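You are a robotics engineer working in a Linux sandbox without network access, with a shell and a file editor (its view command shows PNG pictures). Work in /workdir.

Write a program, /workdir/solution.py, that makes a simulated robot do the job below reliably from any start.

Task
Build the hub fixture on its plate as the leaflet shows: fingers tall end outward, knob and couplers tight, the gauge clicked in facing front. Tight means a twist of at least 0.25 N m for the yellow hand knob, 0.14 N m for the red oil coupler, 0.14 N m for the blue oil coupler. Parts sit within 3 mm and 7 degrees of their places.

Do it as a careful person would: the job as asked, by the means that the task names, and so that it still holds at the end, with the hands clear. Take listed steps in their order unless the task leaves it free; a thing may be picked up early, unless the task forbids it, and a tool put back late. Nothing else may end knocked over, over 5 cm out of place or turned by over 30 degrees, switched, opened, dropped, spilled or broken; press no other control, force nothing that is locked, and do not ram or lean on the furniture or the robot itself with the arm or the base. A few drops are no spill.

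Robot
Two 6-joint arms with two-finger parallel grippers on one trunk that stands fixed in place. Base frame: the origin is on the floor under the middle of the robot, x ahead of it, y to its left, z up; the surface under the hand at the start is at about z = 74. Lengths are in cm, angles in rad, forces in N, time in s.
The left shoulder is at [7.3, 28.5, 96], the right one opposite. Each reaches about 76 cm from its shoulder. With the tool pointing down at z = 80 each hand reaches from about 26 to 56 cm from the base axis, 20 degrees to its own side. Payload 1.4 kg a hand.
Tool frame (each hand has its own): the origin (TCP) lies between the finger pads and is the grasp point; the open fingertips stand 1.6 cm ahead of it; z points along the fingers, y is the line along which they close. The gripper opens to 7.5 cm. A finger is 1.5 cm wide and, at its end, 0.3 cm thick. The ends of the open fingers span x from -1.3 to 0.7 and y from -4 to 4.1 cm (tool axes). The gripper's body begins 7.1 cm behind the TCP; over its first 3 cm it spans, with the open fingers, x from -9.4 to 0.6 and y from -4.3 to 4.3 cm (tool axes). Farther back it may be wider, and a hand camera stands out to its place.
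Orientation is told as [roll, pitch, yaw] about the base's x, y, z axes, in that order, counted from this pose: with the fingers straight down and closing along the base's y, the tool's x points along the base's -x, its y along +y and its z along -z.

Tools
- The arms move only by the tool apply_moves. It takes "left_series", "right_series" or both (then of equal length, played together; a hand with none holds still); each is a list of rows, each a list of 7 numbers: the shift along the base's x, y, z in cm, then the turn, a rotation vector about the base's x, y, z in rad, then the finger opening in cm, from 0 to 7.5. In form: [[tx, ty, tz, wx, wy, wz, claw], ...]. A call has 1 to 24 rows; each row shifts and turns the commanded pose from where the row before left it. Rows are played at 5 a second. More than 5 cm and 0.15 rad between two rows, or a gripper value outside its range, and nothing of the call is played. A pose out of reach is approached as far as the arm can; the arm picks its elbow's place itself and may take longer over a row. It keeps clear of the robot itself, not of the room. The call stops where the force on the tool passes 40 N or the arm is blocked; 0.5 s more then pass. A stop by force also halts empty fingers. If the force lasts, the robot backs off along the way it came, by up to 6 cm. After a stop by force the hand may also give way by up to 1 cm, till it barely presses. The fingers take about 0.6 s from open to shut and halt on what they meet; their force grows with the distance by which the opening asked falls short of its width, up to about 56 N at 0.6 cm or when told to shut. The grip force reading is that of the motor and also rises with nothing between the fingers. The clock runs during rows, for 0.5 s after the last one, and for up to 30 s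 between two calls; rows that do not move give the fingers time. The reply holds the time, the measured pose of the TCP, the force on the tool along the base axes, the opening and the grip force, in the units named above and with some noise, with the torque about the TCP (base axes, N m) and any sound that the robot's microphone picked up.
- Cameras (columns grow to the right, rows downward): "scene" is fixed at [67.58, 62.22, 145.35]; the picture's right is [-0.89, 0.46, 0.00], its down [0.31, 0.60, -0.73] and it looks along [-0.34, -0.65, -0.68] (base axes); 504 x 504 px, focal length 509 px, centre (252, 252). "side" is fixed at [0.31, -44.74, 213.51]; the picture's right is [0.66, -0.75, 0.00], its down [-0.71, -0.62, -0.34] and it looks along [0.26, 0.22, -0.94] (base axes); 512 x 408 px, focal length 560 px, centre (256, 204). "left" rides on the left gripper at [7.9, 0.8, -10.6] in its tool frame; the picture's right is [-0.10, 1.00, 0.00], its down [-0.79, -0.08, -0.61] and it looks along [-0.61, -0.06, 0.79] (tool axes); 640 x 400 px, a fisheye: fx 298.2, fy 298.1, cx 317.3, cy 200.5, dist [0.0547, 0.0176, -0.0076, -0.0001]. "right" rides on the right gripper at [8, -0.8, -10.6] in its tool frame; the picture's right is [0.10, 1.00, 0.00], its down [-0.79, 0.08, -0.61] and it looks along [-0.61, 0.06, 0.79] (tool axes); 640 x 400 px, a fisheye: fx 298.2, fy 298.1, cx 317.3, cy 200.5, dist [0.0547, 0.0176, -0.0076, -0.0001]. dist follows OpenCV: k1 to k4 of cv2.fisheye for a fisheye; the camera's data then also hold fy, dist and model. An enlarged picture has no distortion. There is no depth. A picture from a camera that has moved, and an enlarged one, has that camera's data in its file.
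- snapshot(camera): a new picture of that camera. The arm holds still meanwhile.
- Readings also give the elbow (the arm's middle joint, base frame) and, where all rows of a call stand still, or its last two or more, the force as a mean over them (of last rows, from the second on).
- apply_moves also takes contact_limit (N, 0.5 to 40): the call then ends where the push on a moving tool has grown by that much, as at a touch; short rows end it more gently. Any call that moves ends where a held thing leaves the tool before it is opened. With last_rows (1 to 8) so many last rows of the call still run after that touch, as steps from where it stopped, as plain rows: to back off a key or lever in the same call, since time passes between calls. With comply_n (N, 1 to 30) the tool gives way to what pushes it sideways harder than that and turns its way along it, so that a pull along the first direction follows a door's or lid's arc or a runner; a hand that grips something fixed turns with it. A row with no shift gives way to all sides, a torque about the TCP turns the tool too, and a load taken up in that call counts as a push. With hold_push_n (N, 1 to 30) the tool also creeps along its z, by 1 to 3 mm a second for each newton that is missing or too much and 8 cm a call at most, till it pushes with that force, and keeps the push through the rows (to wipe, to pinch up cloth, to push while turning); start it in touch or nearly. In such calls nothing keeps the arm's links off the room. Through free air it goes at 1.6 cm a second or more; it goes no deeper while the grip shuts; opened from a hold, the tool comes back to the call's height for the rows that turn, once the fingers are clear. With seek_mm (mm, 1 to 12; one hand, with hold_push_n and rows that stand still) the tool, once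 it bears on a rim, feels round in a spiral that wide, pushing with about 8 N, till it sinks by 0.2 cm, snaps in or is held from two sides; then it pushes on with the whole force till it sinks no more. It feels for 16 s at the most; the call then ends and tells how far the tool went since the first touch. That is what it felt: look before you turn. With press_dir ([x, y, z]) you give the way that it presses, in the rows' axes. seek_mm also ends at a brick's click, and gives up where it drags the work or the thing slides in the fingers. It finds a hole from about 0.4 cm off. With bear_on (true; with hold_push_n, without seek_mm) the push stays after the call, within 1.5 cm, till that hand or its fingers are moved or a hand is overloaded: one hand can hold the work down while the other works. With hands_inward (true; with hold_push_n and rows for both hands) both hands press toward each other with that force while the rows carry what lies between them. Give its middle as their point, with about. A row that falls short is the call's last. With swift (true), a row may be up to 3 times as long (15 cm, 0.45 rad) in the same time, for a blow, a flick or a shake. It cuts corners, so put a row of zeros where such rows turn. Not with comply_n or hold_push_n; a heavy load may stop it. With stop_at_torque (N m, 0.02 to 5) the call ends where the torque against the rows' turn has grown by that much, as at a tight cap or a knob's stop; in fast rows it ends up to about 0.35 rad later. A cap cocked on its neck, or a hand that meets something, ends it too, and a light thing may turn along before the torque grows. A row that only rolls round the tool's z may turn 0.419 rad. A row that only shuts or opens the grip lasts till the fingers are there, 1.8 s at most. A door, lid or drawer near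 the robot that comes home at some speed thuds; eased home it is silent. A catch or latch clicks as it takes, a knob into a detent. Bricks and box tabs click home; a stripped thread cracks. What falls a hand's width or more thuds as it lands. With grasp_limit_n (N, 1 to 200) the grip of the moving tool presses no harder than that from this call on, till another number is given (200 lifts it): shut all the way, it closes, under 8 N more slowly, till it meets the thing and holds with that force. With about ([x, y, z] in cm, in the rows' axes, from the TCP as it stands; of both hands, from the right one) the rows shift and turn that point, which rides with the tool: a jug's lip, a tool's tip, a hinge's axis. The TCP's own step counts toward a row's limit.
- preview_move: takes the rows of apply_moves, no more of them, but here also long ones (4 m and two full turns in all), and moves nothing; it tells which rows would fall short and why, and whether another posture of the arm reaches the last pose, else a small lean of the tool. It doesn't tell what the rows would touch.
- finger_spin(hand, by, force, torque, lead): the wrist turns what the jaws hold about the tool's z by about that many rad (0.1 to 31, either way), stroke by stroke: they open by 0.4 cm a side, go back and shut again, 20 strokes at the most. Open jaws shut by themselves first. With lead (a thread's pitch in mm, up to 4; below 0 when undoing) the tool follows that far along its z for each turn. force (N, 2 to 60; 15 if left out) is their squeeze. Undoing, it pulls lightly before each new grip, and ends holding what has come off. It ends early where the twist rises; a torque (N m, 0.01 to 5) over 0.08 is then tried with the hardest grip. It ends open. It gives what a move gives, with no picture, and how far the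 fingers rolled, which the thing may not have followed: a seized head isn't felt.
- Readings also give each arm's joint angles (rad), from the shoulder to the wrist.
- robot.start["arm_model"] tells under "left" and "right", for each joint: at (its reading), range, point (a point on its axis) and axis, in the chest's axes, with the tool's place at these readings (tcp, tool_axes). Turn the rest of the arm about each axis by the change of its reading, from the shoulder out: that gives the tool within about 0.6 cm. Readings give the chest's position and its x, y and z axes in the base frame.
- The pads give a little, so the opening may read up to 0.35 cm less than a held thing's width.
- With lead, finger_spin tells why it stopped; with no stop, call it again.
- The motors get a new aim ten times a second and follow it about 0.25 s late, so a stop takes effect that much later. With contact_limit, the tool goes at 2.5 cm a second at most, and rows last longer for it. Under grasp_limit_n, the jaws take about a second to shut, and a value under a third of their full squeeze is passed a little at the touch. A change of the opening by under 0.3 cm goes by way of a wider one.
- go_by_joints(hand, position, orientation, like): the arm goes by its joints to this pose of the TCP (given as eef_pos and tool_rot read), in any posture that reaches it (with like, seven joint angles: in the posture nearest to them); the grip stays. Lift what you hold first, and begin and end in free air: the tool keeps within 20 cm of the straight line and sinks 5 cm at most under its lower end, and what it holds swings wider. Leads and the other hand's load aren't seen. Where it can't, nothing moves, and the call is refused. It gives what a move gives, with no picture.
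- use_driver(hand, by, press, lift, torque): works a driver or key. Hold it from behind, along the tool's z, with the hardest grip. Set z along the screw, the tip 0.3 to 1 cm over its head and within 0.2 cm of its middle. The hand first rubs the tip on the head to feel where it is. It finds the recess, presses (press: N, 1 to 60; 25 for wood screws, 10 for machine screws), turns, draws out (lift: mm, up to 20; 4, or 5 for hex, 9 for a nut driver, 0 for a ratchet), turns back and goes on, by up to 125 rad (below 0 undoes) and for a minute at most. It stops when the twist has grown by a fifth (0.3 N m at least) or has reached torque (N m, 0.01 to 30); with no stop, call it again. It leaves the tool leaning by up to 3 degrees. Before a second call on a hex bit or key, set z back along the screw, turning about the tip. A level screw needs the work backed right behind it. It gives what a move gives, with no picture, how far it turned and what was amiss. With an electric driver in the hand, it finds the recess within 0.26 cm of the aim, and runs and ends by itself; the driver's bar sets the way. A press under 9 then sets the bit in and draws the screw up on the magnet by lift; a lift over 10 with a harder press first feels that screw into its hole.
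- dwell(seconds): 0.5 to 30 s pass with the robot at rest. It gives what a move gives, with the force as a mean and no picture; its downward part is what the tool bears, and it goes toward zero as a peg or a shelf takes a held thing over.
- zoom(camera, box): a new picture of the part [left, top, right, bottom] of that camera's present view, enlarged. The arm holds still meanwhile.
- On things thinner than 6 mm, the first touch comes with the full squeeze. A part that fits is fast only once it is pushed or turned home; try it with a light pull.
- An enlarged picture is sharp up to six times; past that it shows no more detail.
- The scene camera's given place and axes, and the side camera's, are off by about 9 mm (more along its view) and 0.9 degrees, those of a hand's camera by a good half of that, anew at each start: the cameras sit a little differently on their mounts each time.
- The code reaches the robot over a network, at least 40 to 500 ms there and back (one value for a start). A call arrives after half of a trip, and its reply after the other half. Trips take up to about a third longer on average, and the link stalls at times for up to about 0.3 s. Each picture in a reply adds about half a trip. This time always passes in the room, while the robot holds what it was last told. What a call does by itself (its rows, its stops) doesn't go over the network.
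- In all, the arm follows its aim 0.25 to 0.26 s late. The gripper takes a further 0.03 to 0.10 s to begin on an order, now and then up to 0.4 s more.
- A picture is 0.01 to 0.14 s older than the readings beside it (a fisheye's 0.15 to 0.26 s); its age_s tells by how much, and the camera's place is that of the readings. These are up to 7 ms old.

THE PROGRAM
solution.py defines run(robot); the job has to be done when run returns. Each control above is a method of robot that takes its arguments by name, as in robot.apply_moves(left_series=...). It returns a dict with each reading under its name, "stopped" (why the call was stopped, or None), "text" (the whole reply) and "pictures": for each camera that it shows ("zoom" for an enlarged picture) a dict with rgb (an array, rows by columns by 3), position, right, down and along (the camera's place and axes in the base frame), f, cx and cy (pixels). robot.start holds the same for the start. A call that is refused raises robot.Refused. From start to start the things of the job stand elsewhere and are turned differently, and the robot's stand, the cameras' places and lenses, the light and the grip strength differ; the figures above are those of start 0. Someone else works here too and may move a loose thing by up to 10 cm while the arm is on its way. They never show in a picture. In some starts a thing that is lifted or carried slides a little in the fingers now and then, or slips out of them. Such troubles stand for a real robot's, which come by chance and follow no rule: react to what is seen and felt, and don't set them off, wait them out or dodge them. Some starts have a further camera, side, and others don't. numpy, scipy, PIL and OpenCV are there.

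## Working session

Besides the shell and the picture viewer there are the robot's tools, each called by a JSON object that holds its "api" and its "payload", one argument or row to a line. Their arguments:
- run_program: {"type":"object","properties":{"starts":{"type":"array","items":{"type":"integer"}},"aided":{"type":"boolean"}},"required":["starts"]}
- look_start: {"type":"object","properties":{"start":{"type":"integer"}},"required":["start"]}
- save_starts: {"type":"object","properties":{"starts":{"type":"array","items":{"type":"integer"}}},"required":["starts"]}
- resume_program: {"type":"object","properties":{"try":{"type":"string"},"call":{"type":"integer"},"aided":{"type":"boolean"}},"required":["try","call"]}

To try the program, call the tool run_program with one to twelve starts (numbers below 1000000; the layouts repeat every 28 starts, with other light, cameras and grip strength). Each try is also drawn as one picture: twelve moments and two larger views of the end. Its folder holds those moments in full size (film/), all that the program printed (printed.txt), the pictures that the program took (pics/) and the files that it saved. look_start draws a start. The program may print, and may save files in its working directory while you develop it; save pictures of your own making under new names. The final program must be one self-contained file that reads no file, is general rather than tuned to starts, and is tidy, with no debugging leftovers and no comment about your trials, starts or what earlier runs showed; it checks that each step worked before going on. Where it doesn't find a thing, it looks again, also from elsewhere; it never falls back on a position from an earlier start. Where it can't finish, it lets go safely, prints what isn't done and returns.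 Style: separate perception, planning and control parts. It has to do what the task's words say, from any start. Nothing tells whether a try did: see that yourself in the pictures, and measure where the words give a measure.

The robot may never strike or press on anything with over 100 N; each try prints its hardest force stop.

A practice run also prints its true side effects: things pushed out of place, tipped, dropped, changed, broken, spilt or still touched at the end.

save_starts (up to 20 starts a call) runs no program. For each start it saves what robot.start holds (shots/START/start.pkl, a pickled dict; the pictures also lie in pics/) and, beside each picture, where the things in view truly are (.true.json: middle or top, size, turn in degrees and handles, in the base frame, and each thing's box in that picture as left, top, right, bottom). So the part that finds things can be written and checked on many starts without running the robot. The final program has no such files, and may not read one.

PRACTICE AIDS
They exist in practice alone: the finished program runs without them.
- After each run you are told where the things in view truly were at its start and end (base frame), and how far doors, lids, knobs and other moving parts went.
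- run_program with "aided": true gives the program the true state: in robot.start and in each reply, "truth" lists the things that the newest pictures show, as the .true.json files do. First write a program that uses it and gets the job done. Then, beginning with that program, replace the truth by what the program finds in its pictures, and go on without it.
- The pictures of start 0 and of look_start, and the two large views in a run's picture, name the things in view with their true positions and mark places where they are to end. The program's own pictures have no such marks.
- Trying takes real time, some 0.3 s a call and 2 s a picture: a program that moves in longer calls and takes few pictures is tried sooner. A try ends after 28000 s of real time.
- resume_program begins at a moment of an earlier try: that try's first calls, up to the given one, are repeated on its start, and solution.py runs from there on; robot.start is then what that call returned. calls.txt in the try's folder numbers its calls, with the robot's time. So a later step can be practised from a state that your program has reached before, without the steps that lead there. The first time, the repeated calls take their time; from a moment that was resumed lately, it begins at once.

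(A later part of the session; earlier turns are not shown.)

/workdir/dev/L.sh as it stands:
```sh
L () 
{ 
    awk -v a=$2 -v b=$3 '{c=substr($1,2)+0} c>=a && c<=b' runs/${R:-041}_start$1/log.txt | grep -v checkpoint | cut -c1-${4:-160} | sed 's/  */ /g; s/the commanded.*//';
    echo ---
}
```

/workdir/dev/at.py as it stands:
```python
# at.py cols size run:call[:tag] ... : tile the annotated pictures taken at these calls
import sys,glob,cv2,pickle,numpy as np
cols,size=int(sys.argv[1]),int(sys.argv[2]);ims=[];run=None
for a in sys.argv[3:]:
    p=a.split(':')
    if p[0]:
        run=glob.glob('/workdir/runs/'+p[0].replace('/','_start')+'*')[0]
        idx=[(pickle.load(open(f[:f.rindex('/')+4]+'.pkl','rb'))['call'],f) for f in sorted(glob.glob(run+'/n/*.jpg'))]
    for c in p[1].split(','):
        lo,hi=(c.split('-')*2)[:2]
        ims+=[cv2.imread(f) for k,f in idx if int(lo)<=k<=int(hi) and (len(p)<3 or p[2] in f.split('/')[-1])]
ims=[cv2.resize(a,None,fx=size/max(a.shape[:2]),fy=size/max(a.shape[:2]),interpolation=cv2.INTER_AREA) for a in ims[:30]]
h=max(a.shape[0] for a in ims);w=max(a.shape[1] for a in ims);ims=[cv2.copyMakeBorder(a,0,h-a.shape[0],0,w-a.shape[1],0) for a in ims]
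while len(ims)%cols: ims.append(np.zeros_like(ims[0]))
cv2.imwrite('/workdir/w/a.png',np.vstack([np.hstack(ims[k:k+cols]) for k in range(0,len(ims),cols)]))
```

```bash
cd /workdir && python dev/at.py 4 460 057/176:166:touch 057/176:173:seated 057/176:175:seated 057/176:185:base; sed -n 166,176p runs/057_start176/calls.txt; grep -h -A14 "== plan spring" runs/05[4-7]_*/log.txt | grep -E "plan spring.*direct|after" | cut -c1-130 | head -80
```

```text
166 275.6 s zoom
167 278.0 s apply_moves
168 279.4 s apply_moves
169 283.8 s apply_moves
170 284.8 s apply_moves
171 286.2 s apply_moves
172 289.1 s apply_moves
173 289.1 s zoom
174 291.6 s apply_moves
175 291.7 s zoom
176 295.7 s apply_moves
[761] == plan spring 1.52 right 3.50 tilt 16.00 0 up 0.40 roll 0.00 direct [ 32.137 -19.661  74.   ] 0.06
[656] == plan spring 1.88 left 3.50 tilt 29.00 0 up 0.40 roll 0.00 direct [42.161 -4.253 74.   ] 0.18
[633] == plan spring 1.14 right 3.50 tilt 0.00 0 up 0.40 roll 0.00 direct [ 47.152 -23.467  74.   ] 0.03
[656] == plan spring 1.12 right 3.50 tilt 0.00 0 up 0.40 roll 0.00 direct [ 45.528 -19.667  76.   ] 0.00
[673] after [ 0.059 -0.076 -0.024 -0.004  0.002 -0.001] [0.2, 0.6, 5.8]
[1158] == plan spring 1.71 right 3.50 tilt 29.00 0 up 0.40 roll 0.00 direct [ 41.777 -24.145  74.   ] 0.06
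[1182] == plan spring 1.69 right 3.50 tilt 29.00 0 up 0.40 roll 0.00 direct [ 54.088 -15.972  77.6  ] 0.00
[1196] after [ 0.296  0.053 -0.128 -0.003 -0.012  0.   ] [0.0, -1.2, 3.0]
[847] == plan spring 1.81 left 3.50 tilt 32.00 0 up 0.40 roll 0.00 direct [38.795 31.102 74.   ] 0.03
[734] == plan spring 1.59 right 3.50 tilt 16.00 0 up 0.40 roll 0.00 direct [34.34  -4.039 74.   ] 0.08
[776] == plan spring 1.80 right 3.50 tilt 0.00 0 up 0.40 roll 0.00 direct [ 45.708 -27.352  76.   ] 0.00
[790] after [-0.026  0.166 -0.176 -0.001 -0.005 -0.002] [-0.9, 0.0, 4.3]
[704] == plan spring 1.76 right 3.50 tilt 29.00 0 up 0.40 roll 0.00 direct [ 37.815 -25.481  74.   ] 0.07
[706] == plan spring 3.26 right 3.50 tilt 38.00 0 up 0.40 roll 0.00 direct [ 38.276 -25.758  74.   ] 0.07
[708] == plan spring 3.98 right 3.50 tilt 35.00 0.80 up 0.40 roll 0.00 direct [ 38.357 -25.777  74.   ] 0.12
[716] == plan spring 5.05 right 3.50 tilt 16.00 1.30 up 0.00 roll 0.00 direct [ 38.345 -25.762  74.   ] 0.17
[804] == plan spring 1.79 left 3.50 tilt 32.00 0 up 0.40 roll 0.00 direct [42.129 34.959 74.   ] 0.00
[818] after [ 0.279 -0.107  0.024  0.001 -0.021  0.002] [-4.2, 1.4, 2.9]
[698] == plan spring 1.16 right 3.50 tilt 0.00 0 up 0.40 roll 0.00 direct [ 30.545 -16.843  74.   ] 0.10
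[763] == plan spring 2.09 left 3.50 tilt 35.00 0 up 0.40 roll 0.00 direct [51.71  23.107 74.   ] 0.10
[808] == plan spring 2.07 left 3.50 tilt 35.00 0 up 0.40 roll 0.00 direct [47.152 26.016 74.   ] 0.00
[822] after [ 0.366 -0.009 -0.056 -0.002 -0.029  0.004] [-1.8, 1.9, 3.4]
[845] == plan spring 2.13 right 3.50 tilt 35.00 0 up 0.40 roll 0.00 direct [42.913 -4.766 74.   ] 0.07
[853] == plan spring 3.86 right 3.50 tilt 35.00 0 up 0.40 roll 0.00 direct [42.895 -4.897 74.   ] 0.12
[861] == plan spring 5.38 right 3.50 tilt 29.00 1.30 up 0.00 roll 0.00 direct [43.061 -5.127 74.   ] 0.17
[876] after [ 0.19   0.047 -0.007 -0.004 -0.018  0.005] [-0.2, 0.3, 3.1]
[415] == plan spring 1.52 right 3.50 tilt 16.00 0 up 0.40 roll 0.00 direct [35.917 -1.565 74.   ] 0.01
[428] after [ 0.09   0.134 -0.137  0.001 -0.004  0.005] [-0.8, -0.9, 3.6]
[361] == plan spring 2.39 left 3.50 tilt 38.00 0 up 0.40 roll 0.00 direct [42.175 21.583 74.   ] 0.07
[376] after [ 0.256 -0.02  -0.087 -0.003 -0.018  0.001] [-3.5, 3.5, 2.5]
[510] == plan spring 1.65 left 3.50 tilt 29.00 0 up 0.40 roll 0.00 direct [49.475 17.772 74.   ] 0.08
[523] after [ 0.299 -0.006  0.008  0.    -0.018  0.   ] [-0.3, 1.5, 4.9]
[573] == plan spring 1.89 left 3.50 tilt 29.00 0 up 0.40 roll 0.00 direct [42.021 -4.472 74.   ] 0.17
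[591] after [ 0.377  0.299 -0.175  0.003 -0.016  0.003] [-0.3, -0.6, 3.2]
[406] == plan spring 1.14 right 3.50 tilt 0.00 0 up 0.40 roll 0.00 direct [ 47.11  -23.516  74.   ] 0.03
[420] after [ 0.018 -0.019 -0.156 -0.001 -0.004 -0.001] [1.5, 0.8, 5.3]
[467] == plan spring 1.59 right 3.50 tilt 24.00 0 up 0.40 roll 0.00 direct [35.768 14.995 74.   ] 0.00
[483] after [ 0.178  0.195  0.064 -0.003 -0.012  0.002] [1.4, -0.2, 2.3]
[451] == plan spring 1.52 right 3.50 tilt 16.00 0 up 0.40 roll 0.00 direct [38.134  5.627 74.   ] 0.07
[497] == plan spring 1.71 right 3.50 tilt 29.00 0 up 0.40 roll 0.00 direct [ 41.581 -24.47   74.   ] 0.05
[513] after [ 0.215 -0.057 -0.125 -0.001 -0.    -0.003] [-0.6, -1.1, 4.0]
[447] == plan spring 2.55 left 3.50 tilt 42.00 0 up 0.40 roll 0.00 direct [54.002 24.912 74.   ] 0.08
[464] after [ 0.395 -0.051  0.042 -0.002 -0.022  0.   ] [-1.4, 1.4, 3.6]
[468] == plan spring 1.45 right 3.50 tilt 16.00 0 up 0.40 roll 0.00 direct [34.7    4.357 74.   ] 0.05
[481] after [ 0.198  0.109 -0.131 -0.001 -0.009  0.006] [1.3, -0.7, 3.6]
[492] == plan spring 1.69 left 3.50 tilt 29.00 0 up 0.40 roll 0.00 direct [45.043 37.861 74.   ] 0.02
[507] after [ 0.336  0.018 -0.081 -0.002 -0.018 -0.   ] [-0.8, 1.6, 3.0]
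[516] == plan spring 1.82 left 3.50 tilt 32.00 0 up 0.40 roll 0.00 direct [38.723 31.131 74.   ] 0.06
[529] after [ 0.332 -0.042  0.01  -0.006 -0.023  0.001] [2.9, -1.1, 4.0]
[152] == plan spring 1.66 left 3.50 tilt 29.00 0 up 0.40 roll 0.00 direct [49.48  17.799 74.   ] 0.08
[166] after [ 0.491  0.317 -0.057  0.002 -0.023  0.008] [-1.1, 0.4, 2.4]
[155] == plan spring 1.89 left 3.50 tilt 29.00 0 up 0.40 roll 0.00 direct [41.96 -4.07 74.  ] 0.03
[169] after [ 0.433  0.238 -0.114  0.006 -0.011  0.002] [0.8, -0.8, 4.2]
[148] == plan spring 1.52 right 3.50 tilt 16.00 0 up 0.40 roll 0.00 direct [38.134  5.563 74.   ] 0.05
[145] == plan spring 2.54 left 3.50 tilt 42.00 0 up 0.40 roll 0.00 direct [54.084 25.104 74.   ] 0.05
[161] == plan spring 1.82 left 3.50 tilt 32.00 0 up 0.40 roll 0.00 direct [38.753 31.186 74.   ] 0.05
[174] after [ 0.451 -0.035 -0.039  0.001 -0.019 -0.001] [-0.2, 0.2, 5.6]
```

View /workdir/w/a.png

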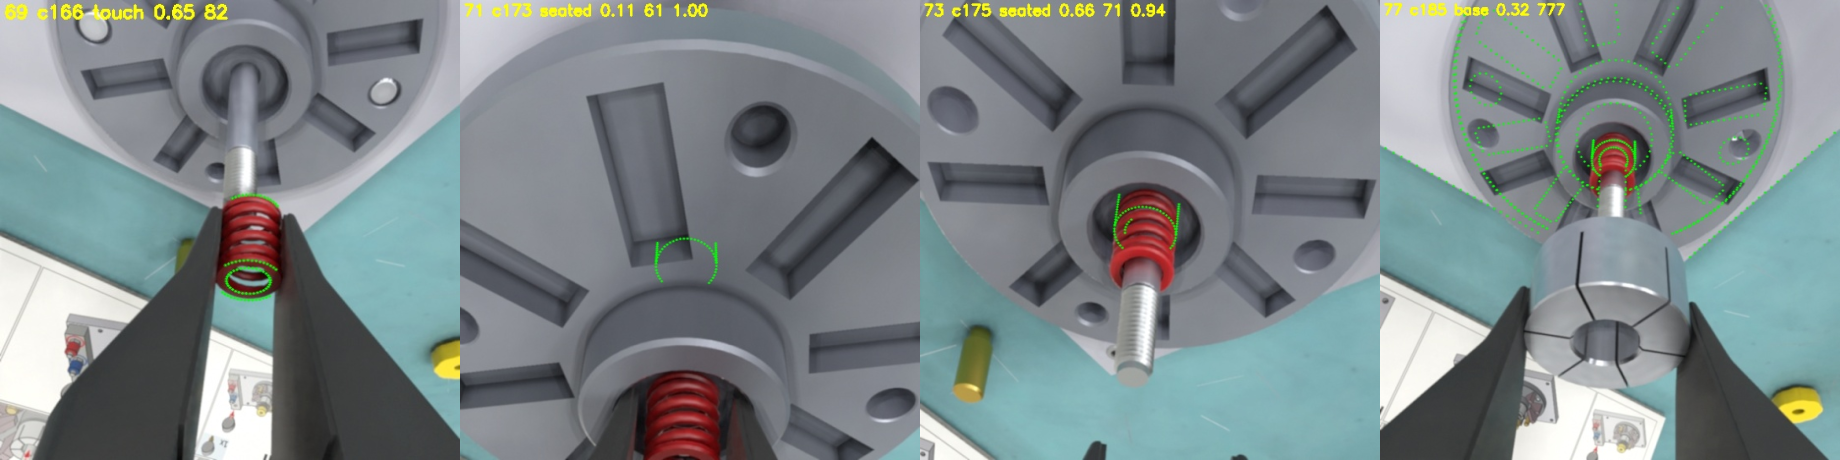

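```bash
cd /workdir && for f in runs/0[345]*/printed.txt; do n=$(grep -cE "does not go in|does not catch" $f); [ $n -gt 1 ] && echo $f $n $(grep -E "does not go in|does not catch" $f | cut -d: -f1 | uniq -c | tr '\n' ' ') "|" $(tail -1 $f | cut -c1-60); done; python dev/sum.py 057 | cut -c1-900 | grep -v start176; source dev/L.sh; R=057; grep -A70 "FORCE gauge" runs/057_start178/log.txt | grep -v checkpoint | cut -c1-200
```

```text
runs/036_start9/printed.txt 2 2 body | not done: 6 x finger, 2 x pin, 1 x spring, 1 x collet, 1 x c
runs/037_start44/printed.txt 3 3 finger | not done: 2 x finger, 2 x pin, 1 x spring, 1 x collet, 1 x c
runs/041_start33/printed.txt 4 4 finger | the fixture is built
runs/041_start65/printed.txt 2 1 finger 1 pin | the fixture is built
runs/041_start69/printed.txt 2 2 finger | not done: 1 x pin, 1 x spring, 1 x collet, 1 x cone, 1 x kno
runs/044_start77/printed.txt 9 9 finger | not done: 6 x finger, 2 x pin, 1 x spring, 1 x collet, 1 x c
runs/047_start115/printed.txt 5 5 finger | not done: 1 x finger, 2 x pin, 1 x spring, 1 x collet, 1 x c
runs/057_start176/printed.txt 22 22 collet | not done: 8 x finger, 2 x pin, 1 x collet, 1 x cone, 1 x kno
057_start172 E |91 dowR29:dv |108 dowL0:dsv |127 bodL29:dsdsv |152 sprL29^:dsv |171 colL29:dddsv |194 conL29^:dv |213 knoL29:dc <283 FORCED>E |296 knoL29:cTv |361 redR8:dsc <380 FORCED>E |394 redR29:cT <432 FORCED>E |445 redR8:cTv |463 bluR16:dc <492 FORCED>E |505 bluR35:cT <534 FORCED>E |548 bluR16:cTv |567 gauR32:ds <584 DROP>E |594 gauR32:ds (snap)sv
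057_start173  |80 dowR24:dsdsv |108 dowL16:dstdstdv |134 bodL32:ddv |155 sprL29^:dsv |173 colL32:dddv |196 conL32^:dv |214 knoL29:dc <319 FORCED>E |332 knoL32:cTv |460 redR0:dc <494 FORCED>E |507 redR24:cTv |536 bluR16:dcT <584 FORCED>E |597 bluR35:c <608 FORCED>E |621 bluR16:cTv |639 gauR29: <653 DROP>E |663 gauR29: (snap) (pop)d (snap)sv
057_start178  |87 dowR0:dv |104 dowR0:dsv |125 bodR35:ddv |145 sprL42^:dstdsv |173 colL42:dsddsvv |204 conR8^:dv |222 knoR35: <236 DROP>E |246 knoR8:c <293 FORCED>E |306 knoR8:cTv |353 redR0:dscT <402 FORCED>E |415 redR24:c <427 FORCED>E |440 redR0:cTv |457 bluR0:dc <474 FORCED>E |488 bluR24:cT <526 FORCED>E |539 bluR0:cTv |556 gauR8:d <572 DROP>E |582 gauR0:ddd <611 gauge does not go in>E |631 gauR0:d (snap)sv
057_start181  |80 pinR50>: <87 pin cannot be put there as i>E |105 dowR42:dv |122 dowL32:dv |141 bodL35:ddv |161 sprL32^:dv |178 colL35:dddv |200 conL32^:dv |218 knoL50>: <225 fingers do not get round kno> |226 knoL50>: <232 a pose is out of left arm's >E |249 knoL35: <263 DROP>E |273 knoL35:cT <385 FORCED>E |402 knoL35:cTv |419 redR16:dc <445 FORCED>E |459 redR35:cTv |496 bluR32:dsc <514 FORCED>E |528 bluR32:cT <574 FORCED>E |587 bluR32:cTv |604 gauR42:dstdstd <628 DROP>E |638 gauR42:ds*12 <707 gauge does not go in>E <723 while putting aside: gauge i>E |733 gauR52h_>:E |756 gauR42:d (snap)ssv
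[566] FORCE gauge rim
[569]   dab 1.20 hover [-0.002 -0.029  1.18 ] end [-0.079  0.064  0.509] bias [0. 0.] [0.024 0.299 0.095] [-1.1, -0.2, -0.2]
[572] !! DROP
[581] examine gauge 3 0.87 0.82 (array([ 53.283, -30.35 ,  82.166]), array([-0.01 ,  0.004,  1.   ]), 'settled', True) guess [ 53.399 -30.357  82.39 ] [0. 0. 1.]
[582] missing []
[582] == plan gauge 0.76 right 3.85 tilt 0.00 0 up 0.00 roll 0.00 direct [ 53.317 -30.362  78.876] 0.63
[586]   at grasp [ 0.079 -0.047  0.219] [-0.268 -0.25  -0.086]
[587]   at grasp [0.058 0.126 0.051] [ 0.252 -0.138  0.088]
[588] gripped gauge 2.15 53.20
[590]   moving [-0.109 -0.027  0.113]
[591] held 0.71 164 164 [-0.01  -0.195  0.529] [ 0.036 -0.845  0.308] 2.15
[591]   new leave 0.35 False
[595] held 0.62 164 164 [-0.01   0.026  0.045] [ 0.05  -0.079  0.028] 2.15
[595] base 0.70 382 [ 0.09   0.069  0.08  -0.001  0.001  0.005]
[597]   dab 1.20 hover [-0.105 -0.112  1.939] end [-0.095 -0.102  1.9  ] bias [0. 0.] [-0.124  0.056 -0.18 ] [4.2, -2.1, 8.6]
[601]   moving [ 0.087 -0.116 -0.014]
[602] held 0.63 164 165 [-0.013  0.027  0.041] [ 0.078 -0.077  0.052] 2.15
[602] base 0.72 383 [ 0.107  0.031  0.075 -0.001  0.001  0.006]
[604]   dab 1.20 hover [ 0.027 -0.089  1.961] end [ 0.057 -0.059  1.891] bias [0. 0.] [-0.188 -0.138  0.077] [4.0, -1.1, 9.0]
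[608] held 0.63 164 165 [-0.013  0.025  0.042] [ 0.08  -0.055  0.038] 2.15
[608] base 0.71 377 [ 0.082  0.035  0.067 -0.001  0.001  0.005]
[610]   dab 1.20 hover [ 0.064 -0.037  1.954] end [ 0.089 -0.042  1.913] bias [0. 0.] [-0.093 -0.465  0.105] [4.2, -1.1, 8.2]
[611] !! the gauge does not go in
[614]   moving [ 0.03  -0.133  0.018]
[615] held 0.68 164 165 [-0.011  0.026  0.042] [0.086 0.071 0.001] 2.15
[619] held 0.63 164 165 [-0.012 -0.05   0.096] [0.056 0.055 0.133] 2.15
[620] set down [0.096 0.047 0.942] [0.9, 2.5, 8.9]
[627]   moving [-0.123 -0.063  0.038]
[630] examine gauge 3 0.75 0.71 (array([29.667,  2.156, 78.77 ]), array([-0.003, -0.   ,  1.   ]), 'settled', True) guess [29.555  2.074 78.49 ] [0. 0. 1.]
[631] == plan gauge 0.34 right 3.85 tilt 0.00 0 up 0.00 roll 0.00 direct [29.667  2.156 75.2  ] 0.00
[633] refind gauge 0.68918407 [ 0.107  0.063 -0.028] -0.00
[635]   at grasp [-0.134  0.036  0.07 ] [-0.17  -0.038  0.234]
[636] gripped gauge 2.13 53.50
[638] held 0.68 146 145 [-0.036 -0.036  0.389] [ 0.207 -0.911 -0.208] 2.13
[638]   new leave 0.33 False
[641]   moving [-0.118 -0.077  0.013]
[642] held 0.72 146 146 [ 0.006 -0.026  0.052] [ 0.071  0.12  -0.02 ] 2.13
[642] base 0.81 561 [-0.056  0.044  0.057 -0.008 -0.006  0.002]
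[644]   dab 1.20 hover [ 0.102 -0.052  1.571] end [0.103 0.008 0.401] bias [0. 0.] [ 0.122 -0.113  0.147] [0.2, 0.1, 0.8]
[645]   heard: snap
[645] after [ 0.14  -0.065  0.24   0.    -0.004  0.003] [3.2, -1.3, 6.9]
[646]   stir 6 0.00 [0.082 0.062 0.151] [ 0.18  -0.111  0.147] [2.9, -0.4, 9.4]
[648] click 6 1 0.15 0.35 [0.5, 0.3, -0.3]
[652]   moving [-0.148 -0.065 -0.041]
[653] base 0.77 524 [-0.055  0.06   0.081 -0.007 -0.004  0.002]
[653] seated gauge 0.68 187 [ 0.005 -0.024  0.295  0.022 -0.006 -0.   ] 1.00
```

```bash
cd /workdir && grep -B3 -A32 -m1 "== plan knob" runs/057_start181/log.txt | grep -v checkpoint | cut -c1-200; echo; grep -A14 -m1 "== plan pin" runs/057_start181/log.txt | cut -c1-200; echo;  grep -A75 "FORCE gauge" runs/057_start181/log.txt | grep -vE "checkpoint|stir|base|touch" | cut -c1-200
```

```text
[218] base 0.71 567 [ 0.024 -0.134 -0.04   0.003  0.006 -0.   ]
[218] seated cone 0.86 154 [ 0.024 -0.012  0.092  0.001  0.003 -0.   ] 1.00
[218] == plan knob 6.12 left 5.93 tilt 50.00 0 up 0.00 roll 0.00 relay [73.147 28.687 74.   ] 0.08
[220]   other 0.6799686 0.68563265 0.05
[220] refind knob 0.6799686 [ 0.367  0.133 -0.029] 0.01
[222]   at grasp [0.198 0.11  0.3  ] [-0.082 -0.335  0.246]
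[223]   at grasp [-0.2   -0.054 -0.458] [-0.021 -0.175 -0.151]
[224]   at grasp [-0.035 -0.043 -0.4  ] [-0.041  0.374 -0.033]
[225]   at grasp [-0.062  0.04  -0.476] [0.045 0.108 0.082]
[225] !! the fingers do not get round the knob
[226] == plan knob 10.35 left 5.93 tilt 50.00 0 up 0.00 roll 0.00 relay [73.514 28.82  74.   ] 0.12
[228]   moving [-0.088  0.086 -0.128]
[229]   other 0.70286226 0.7104617 0.09
[229] refind knob 0.70286226 [ 0.168  0.043 -0.066] -0.00
[231]   at grasp [ 0.144 -0.137  0.17 ] [ 0.011 -0.205 -0.423]
[232] gripped knob 3.99 52.20
[232] !! a pose is out of the left arm's reach
[235] held 0.91 150 149 [ 0.442 -0.128 -0.013] [ 0.084  0.03  -0.238] 3.99
[238] held 0.94 147 147 [ 0.074 -0.015 -0.007] [ 0.004 -0.198 -0.071] 3.99
[239] set down [ 0.6    0.009 -0.066] [-1.5, 0.6, 1.1]
[248] examine knob 3 0.93 0.88 (array([45.987, 27.272, 75.062]), array([ 0.   , -0.006,  1.   ]), 'settled', True) guess [46.254 27.135 74.9  ] [0. 0. 1.]
[249] == plan knob 2.69 left 5.93 tilt 35.00 0 up 0.00 roll 0.00 direct [45.987 27.272 74.   ] 0.00
[251] refind knob 0.8650794 [ 0.112 -0.069  0.055] -0.00
[253]   at grasp [-0.039 -0.131 -0.045] [0.244 0.227 0.283]
[254] gripped knob 4.05 52.00
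[256] held 0.89 142 142 [ 0.11  -0.022 -0.106] [-0.041  0.543  0.039] 4.05
[259] held 0.92 142 142 [-0.045  0.016  0.017] [-0.051  0.089  0.019] 4.05
[259] base 0.55 873 [ 0.025 -0.157 -0.03   0.002  0.002 -0.002]
[259] FORCE knob rim
[263] !! DROP
[272] examine knob 3 0.88 0.79 (array([57.642,  9.188, 84.977]), array([ 0.009, -0.009,  1.   ]), 'settled', True) guess [57.638  9.196 85.15 ] [0. 0. 1.]
[273] missing []

[80] == plan pin 5.30 right 2.49 tilt 50.00 0 up 0.00 roll 0.00 relay [68.38   2.162 74.   ] 0.04
[82] refind pin 0.90057254 [ 0.221  0.215 -0.285] -0.00
[84]   at grasp [ 0.056 -0.006  0.085] [ 0.095 -0.301 -0.177]
[85] gripped pin 1.28 26.40
[87] held 0.81 155 155 [-0.289 -0.572 -0.321] [-0.034 16.752  0.243] 1.28
[87]   new leave 0.49 True
[87] !! the pin cannot be put there as it is held
[90] held 0.83 156 155 [ 0.02   0.01  -0.003] [-0.021 -0.377  0.138] 1.28
[94] held 0.83 156 155 [ 0.014 -0.043 -0.008] [ 0.034 -0.288 -0.224] 1.27
[95] set down [ 0.001 -0.066 -0.545] [-1.4, 0.2, 1.4]
[104] examine pin 3 0.90 0.86 (array([ 45.682, -36.917,  75.72 ]), array([-0.   , -0.009,  1.   ]), 'settled', True) guess [ 45.71  -36.893  75.85 ] [0. 0. 1.]
[105] checkpoint  cpu 43.90 MB 156 08:31:38
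[105] == plan dowel 1.90 right 3.00 tilt 42.00 0 up 0.00 roll 0.00 direct [37.196 10.697 74.   ] 0.09
[107] refind dowel 0.8129734 [ 0.061 -0.005 -0.15 ] 0.00
[109]   at grasp [ 0.128 -0.033  0.107] [-0.138 -0.044 -0.008]

[614] FORCE gauge rim
[617]   dab 1.20 hover [ 0.089 -0.006  1.21 ] end [0.45  0.167 1.105] bias [0. 0.] [ 0.455 -1.082 -0.081] [0.4, 0.8, 2.0]
[619] held 0.87 278 312 [-0.037 -0.002 -0.004] [-0.052  0.512 -0.187] 4.83
[621]   dab 1.20 hover [0.006 0.136 1.35 ] end [0.589 0.409 1.254] bias [-0.225 -0.084] [ 0.686 -1.746 -0.022] [1.3, 1.2, 4.0]
[623] held 0.84 276 308 [-0.046 -0.001 -0.   ] [-0.074  0.629 -0.159] 4.83
[625]   dab 1.20 hover [-0.341 -0.119  1.264] end [-0.176 -0.195  0.709] bias [-0.519 -0.288] [-0.082 -0.751 -0.327] [-1.0, -2.6, 0.1]
[628] !! DROP
[637] examine gauge 3 0.86 0.85 (array([63.343, -5.493, 82.045]), array([0.001, 0.113, 0.994]), 'settled', True) guess [63.474 -5.29  82.39 ] [0. 0. 1.]
[638] missing []
[638] == plan gauge 2.78 right 6.76 tilt 42.00 0 up 0.00 roll 0.00 direct [63.352 -5.12  78.776] 6.51
[640] refind gauge 0.84798026 [ 0.054 -0.121 -0.039] 0.00
[642]   at grasp [ 0.068 -0.017  0.402] [ 0.147 -0.218 -0.298]
[643]   at grasp [-0.015  0.013  0.139] [ 0.159 -0.152 -0.07 ]
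[644] gripped gauge 4.81 52.30
[646] held 0.82 341 340 [-0.22   0.018 -0.242] [ 0.087  0.108 -0.148] 4.81
[646]   new leave 1.49 False
[649] held 0.79 356 356 [ 0.076  0.03  -0.171] [ 0.225 -0.077  0.357] 4.79
[651]   dab 1.20 hover [-0.08  -0.005  1.396] end [0.188 0.28  1.059] bias [0. 0.] [ 0.19  -0.562 -0.176] [-0.7, -0.5, 2.2]
[653] held 0.84 303 336 [-0.018  0.007 -0.006] [0.107 0.386 0.353] 4.79
[655]   dab 1.20 hover [0.232 0.141 1.25 ] end [ 0.494 -0.013  1.278] bias [-0.094 -0.14 ] [ 0.271 -1.26  -0.21 ] [2.5, 1.5, 0.2]
[657] held 0.84 295 327 [-0.023  0.002 -0.004] [0.133 0.409 0.284] 4.79
[659]   dab 1.20 hover [ 0.162 -0.01   1.177] end [0.455 0.331 1.203] bias [-0.341 -0.134] [ 0.515 -1.687 -0.135] [3.3, 1.3, 2.4]
[661] held 0.82 294 326 [-0.027  0.001 -0.006] [0.082 0.58  0.198] 4.79
[663]   dab 1.20 hover [-0.431 -0.225  1.232] end [-0.05  -0.033  1.137] bias [-0.569 -0.299] [ 0.167 -1.183  0.11 ] [2.2, 2.0, 4.3]
[665] held 0.82 294 326 [-0.038  0.002 -0.001] [0.039 0.705 0.171] 4.79
[669] held 0.79 354 354 [-0.032  0.004  0.003] [0.131 0.548 0.347] 4.79
[671]   dab 1.20 hover [0.263 0.146 2.307] end [0.132 0.105 1.077] bias [0. 0.] [ 0.375 -0.402 -0.096] [-0.5, -0.7, 0.4]
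[673] held 0.82 294 322 [-0.043 -0.     0.   ] [0.063 0.761 0.178] 4.79
[675]   dab 1.20 hover [-0.038  0.147  1.818] end [0.045 0.197 1.191] bias [-0.066 -0.052] [ 0.32  -0.639  0.037] [-3.1, -1.2, 0.7]
[677] held 0.81 298 322 [-0.041 -0.003  0.001] [0.055 0.67  0.083] 4.79
[679]   dab 1.20 hover [-0.083 -0.133  1.32 ] end [0.272 0.068 1.174] bias [-0.088 -0.151] [ 0.548 -0.762  0.102] [0.8, 0.4, -0.1]
[681] held 0.83 293 325 [-0.036  0.002  0.004] [0.072 0.585 0.304] 4.79
[683]   dab 1.20 hover [0.022 0.049 1.558] end [0.314 0.147 1.221] bias [-0.224 -0.185] [ 0.525 -1.101  0.141] [2.4, 0.7, 1.4]
[685] held 0.81 295 322 [-0.048 -0.008  0.003] [0.097 0.793 0.066] 4.79
[689] held 0.81 355 354 [-0.037  0.004  0.009] [0.045 0.567 0.283] 4.79
[691]   dab 1.20 hover [0.059 0.086 1.766] end [0.462 0.335 1.085] bias [0. 0.] [ 0.461 -1.185 -0.076] [3.0, 1.2, 2.3]
[693] held 0.85 300 333 [-0.053  0.003  0.003] [0.003 0.963 0.208] 4.79
[695]   dab 1.20 hover [-0.313 -0.013  1.28 ] end [0.063 0.191 1.194] bias [-0.231 -0.167] [ 0.46  -0.701  0.216] [-0.2, -0.1, 0.9]
```

```bash
cd /workdir && source dev/L.sh; R=057; L 181 646 690 210 | grep -v moving; python dev/at.py 4 460 057/181:646:held 057/181:649:held 057/181:653:touch 057/181:657:touch;  grep -A22 "FORCE gauge" runs/057_start173/log.txt | grep -vE "checkpoint" | cut -c1-200
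```

```text
[646] held 0.82 341 340 [-0.22 0.018 -0.242] [ 0.087 0.108 -0.148] 4.81
[646] new leave 1.49 False
[649] held 0.79 356 356 [ 0.076 0.03 -0.171] [ 0.225 -0.077 0.357] 4.79
[649] base 0.62 291 [-0.11 -0.069 0.035 -0.002 0.008 0. ]
[651] dab 1.20 hover [-0.08 -0.005 1.396] end [0.188 0.28 1.059] bias [0. 0.] [ 0.19 -0.562 -0.176] [-0.7, -0.5, 2.2]
[652] stir 1.80 0.30 [-0.081 0.208 0.951] [-0.283 -0.14 0.097] [0.3, 0.9, 5.0]
[653] base 0.69 280 [-0.168 -0.13 -0.111 -0.002 0.008 0.002]
[653] touch 0.21 206 off [-2.48 0.062] [-0.39 -0.2 -0.211] read [-0.07 0.185 0.931] held moves [-2.468 -0.185 1.325] seat moves [-0.058 -0.062 -0.146]
[653] held 0.84 303 336 [-0.018 0.007 -0.006] [0.107 0.386 0.353] 4.79
[655] dab 1.20 hover [0.232 0.141 1.25 ] end [ 0.494 -0.013 1.278] bias [-0.094 -0.14 ] [ 0.271 -1.26 -0.21 ] [2.5, 1.5, 0.2]
[656] stir 1.80 0.40 [-0.117 0.163 1.112] [-0.404 0.063 -0.021] [0.7, 0.4, 2.7]
[657] base 0.62 277 [-0.126 -0.144 -0.088 -0.003 0.008 0.002]
[657] touch 0.22 207 off [-2.592 -0.002] [-0.223 0.046 0.026] read [-0.054 0.147 1.104] held moves [-2.496 -0.163 1.33 ] seat moves [ 0.042 -0.014 0.023]
[657] held 0.84 295 327 [-0.023 0.002 -0.004] [0.133 0.409 0.284] 4.79
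[659] dab 1.20 hover [ 0.162 -0.01 1.177] end [0.455 0.331 1.203] bias [-0.341 -0.134] [ 0.515 -1.687 -0.135] [3.3, 1.3, 2.4]
[660] stir 1.80 0.50 [-0.094 0.312 1.087] [-0.072 -0.02 0.483] [-0.5, -0.7, 3.2]
[661] base 0.63 278 [-0.153 -0.158 -0.074 -0.003 0.008 0.002]
[661] touch 0.21 204 off [-2.586 0.093] [-0.178 -0.12 0.207] read [-0.051 0.29 1.067] held moves [-2.562 -0.211 1.348] seat moves [-0.026 -0.014 0.014]
[661] held 0.82 294 326 [-0.027 0.001 -0.006] [0.082 0.58 0.198] 4.79
[663] dab 1.20 hover [-0.431 -0.225 1.232] end [-0.05 -0.033 1.137] bias [-0.569 -0.299] [ 0.167 -1.183 0.11 ] [2.2, 2.0, 4.3]
[664] stir 1.80 0.60 [-0.212 0.297 1.081] [-0.16 0.176 0.496] [0.8, -0.1, 3.3]
[665] base 0.58 279 [-0.156 -0.178 -0.064 -0. 0.002 0.002]
[665] touch 0.26 201 off [-2.992 0.064] [-0.305 0.47 0.589] read [-0.167 0.273 1.028] held moves [-2.821 -0.226 1.393] seat moves [ 0.004 -0.017 0.01 ]
[665] held 0.82 294 326 [-0.038 0.002 -0.001] [0.039 0.705 0.171] 4.79
[669] held 0.79 354 354 [-0.032 0.004 0.003] [0.131 0.548 0.347] 4.79
[669] base 0.68 306 [-0.097 -0.047 0.049 -0.003 0.007 0. ]
[671] dab 1.20 hover [0.263 0.146 2.307] end [0.132 0.105 1.077] bias [0. 0.] [ 0.375 -0.402 -0.096] [-0.5, -0.7, 0.4]
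[672] stir 1.80 0.30 [-0.522 0.007 1.042] [-0.313 0.699 0.273] [-3.0, -1.9, 1.4]
[673] base 0.60 281 [-0.126 -0.102 -0.081 -0.002 0.008 0.002]
[673] touch 0.23 208 off [-2.734 -0.105] [-0.483 0.489 0.056] read [-0.459 -0.017 1.021] held moves [-2.305 -0.143 1.253] seat moves [-0.031 -0.054 -0.13 ]
[673] held 0.82 294 322 [-0.043 -0. 0. ] [0.063 0.761 0.178] 4.79
[675] dab 1.20 hover [-0.038 0.147 1.818] end [0.045 0.197 1.191] bias [-0.066 -0.052] [ 0.32 -0.639 0.037] [-3.1, -1.2, 0.7]
[676] stir 1.80 0.40 [-0.272 -0.038 1.157] [-0.268 0.518 0.364] [-1.0, -0.3, 2.3]
[677] base 0.63 275 [-0.125 -0.142 -0.064 -0.002 0.008 0.002]
[677] touch 0.23 209 off [-2.644 -0.228] [-0.454 0.481 0.212] read [-0.236 -0.057 1.135] held moves [-2.407 -0.212 1.291] seat moves [ 0.001 -0.041 0.018]
[677] held 0.81 298 322 [-0.041 -0.003 0.001] [0.055 0.67 0.083] 4.79
[679] dab 1.20 hover [-0.083 -0.133 1.32 ] end [0.272 0.068 1.174] bias [-0.088 -0.151] [ 0.548 -0.762 0.102] [0.8, 0.4, -0.1]
[680] stir 1.80 0.50 [-0.459 0.342 1.137] [0.037 0.397 0.504] [1.0, -0.1, 2.2]
[681] base 0.65 277 [-0.082 -0.2 -0.096 -0.003 0.007 0. ]
[681] touch 0.23 205 off [-2.825 0.196] [0.081 0.45 0.548] read [-0.415 0.32 1.11 ] held moves [-2.366 -0.182 1.267] seat moves [ 0.044 -0.058 -0.033]
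[681] held 0.83 293 325 [-0.036 0.002 0.004] [0.072 0.585 0.304] 4.79
[683] dab 1.20 hover [0.022 0.049 1.558] end [0.314 0.147 1.221] bias [-0.224 -0.185] [ 0.525 -1.101 0.141] [2.4, 0.7, 1.4]
[684] stir 1.80 0.60 [-0.167 0.205 1.132] [ 0.163 -0.291 0.534] [1.4, 1.1, 1.4]
[685] base again 0.33 0.63
[685] base 0.63 282 [-0.083 -0.277 -0.087 -0.002 0.01 -0.001]
[685] touch 0.21 207 off [-2.626 0.042] [-0.016 -0.572 0.376] read [-0.121 0.185 1.109] held moves [-2.509 -0.219 1.299] seat moves [-0.004 -0.076 0.009]
[685] held 0.81 295 322 [-0.048 -0.008 0.003] [0.097 0.793 0.066] 4.79
[689] held 0.81 355 354 [-0.037 0.004 0.009] [0.045 0.567 0.283] 4.79
[689] base 0.63 291 [-0.158 -0.059 0.023 -0.002 0.008 0.001]
---
[649] FORCE gauge rim
[653] !! DROP
[662] examine gauge 3 0.86 0.83 (array([ 58.139, -10.446,  82.112]), array([ 0.006, -0.002,  1.   ]), 'settled', True) guess [ 58.263 -10.504  82.39 ] [0. 0. 1.]
[663] missing []
[663] == plan gauge 1.61 right 6.76 tilt 29.00 0 up 0.00 roll 0.00 direct [ 58.158 -10.454  78.822] 0.36
[665] refind gauge 0.8602513 [-0.131 -0.138 -0.083] 0.00
[667]   at grasp [0.261 0.06  0.586] [ 0.131 -0.671  0.076]
[668]   at grasp [0.141 0.104 0.146] [ 0.109 -0.266  0.152]
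[669]   heard: snap
[669] gripped gauge 4.82 58.30
[670]   heard: pop
[671] held 0.78 347 348 [-0.019 -0.093 -0.254] [-0.107 -0.755  0.886] 4.82
[671]   new leave 0.54 False
[674] held 0.80 349 349 [ 0.01  -0.003  0.015] [ 0.137 -0.307  0.283] 4.82
[674] base 0.68 266 [-0.082  0.207  0.001  0.002 -0.     0.006]
[676]   dab 1.20 hover [-0.074 -0.013  1.224] end [-0.124 -0.137  0.609] bias [0. 0.] [-0.214  0.275 -0.265] [0.1, -0.5, 0.5]
[677]   heard: snap
[677] after [-0.186 -0.207 -0.029 -0.021 -0.001 -0.007] [0.8, 0.4, 1.9]
[678]   stir 6 0.00 [-0.216 -0.403 -0.195] [-1.28   0.237 -0.438] [-1.4, 0.8, 8.5]
[680] click 6 1 -0.19 0.18 [-4.1, -0.7, -3.7]
[684] base 0.65 245 [-0.067 -0.061  0.201  0.002 -0.004 -0.001]
[684] seated gauge 0.87 344 [-0.052  0.008  0.025  0.    -0.009  0.001] 1.00
```

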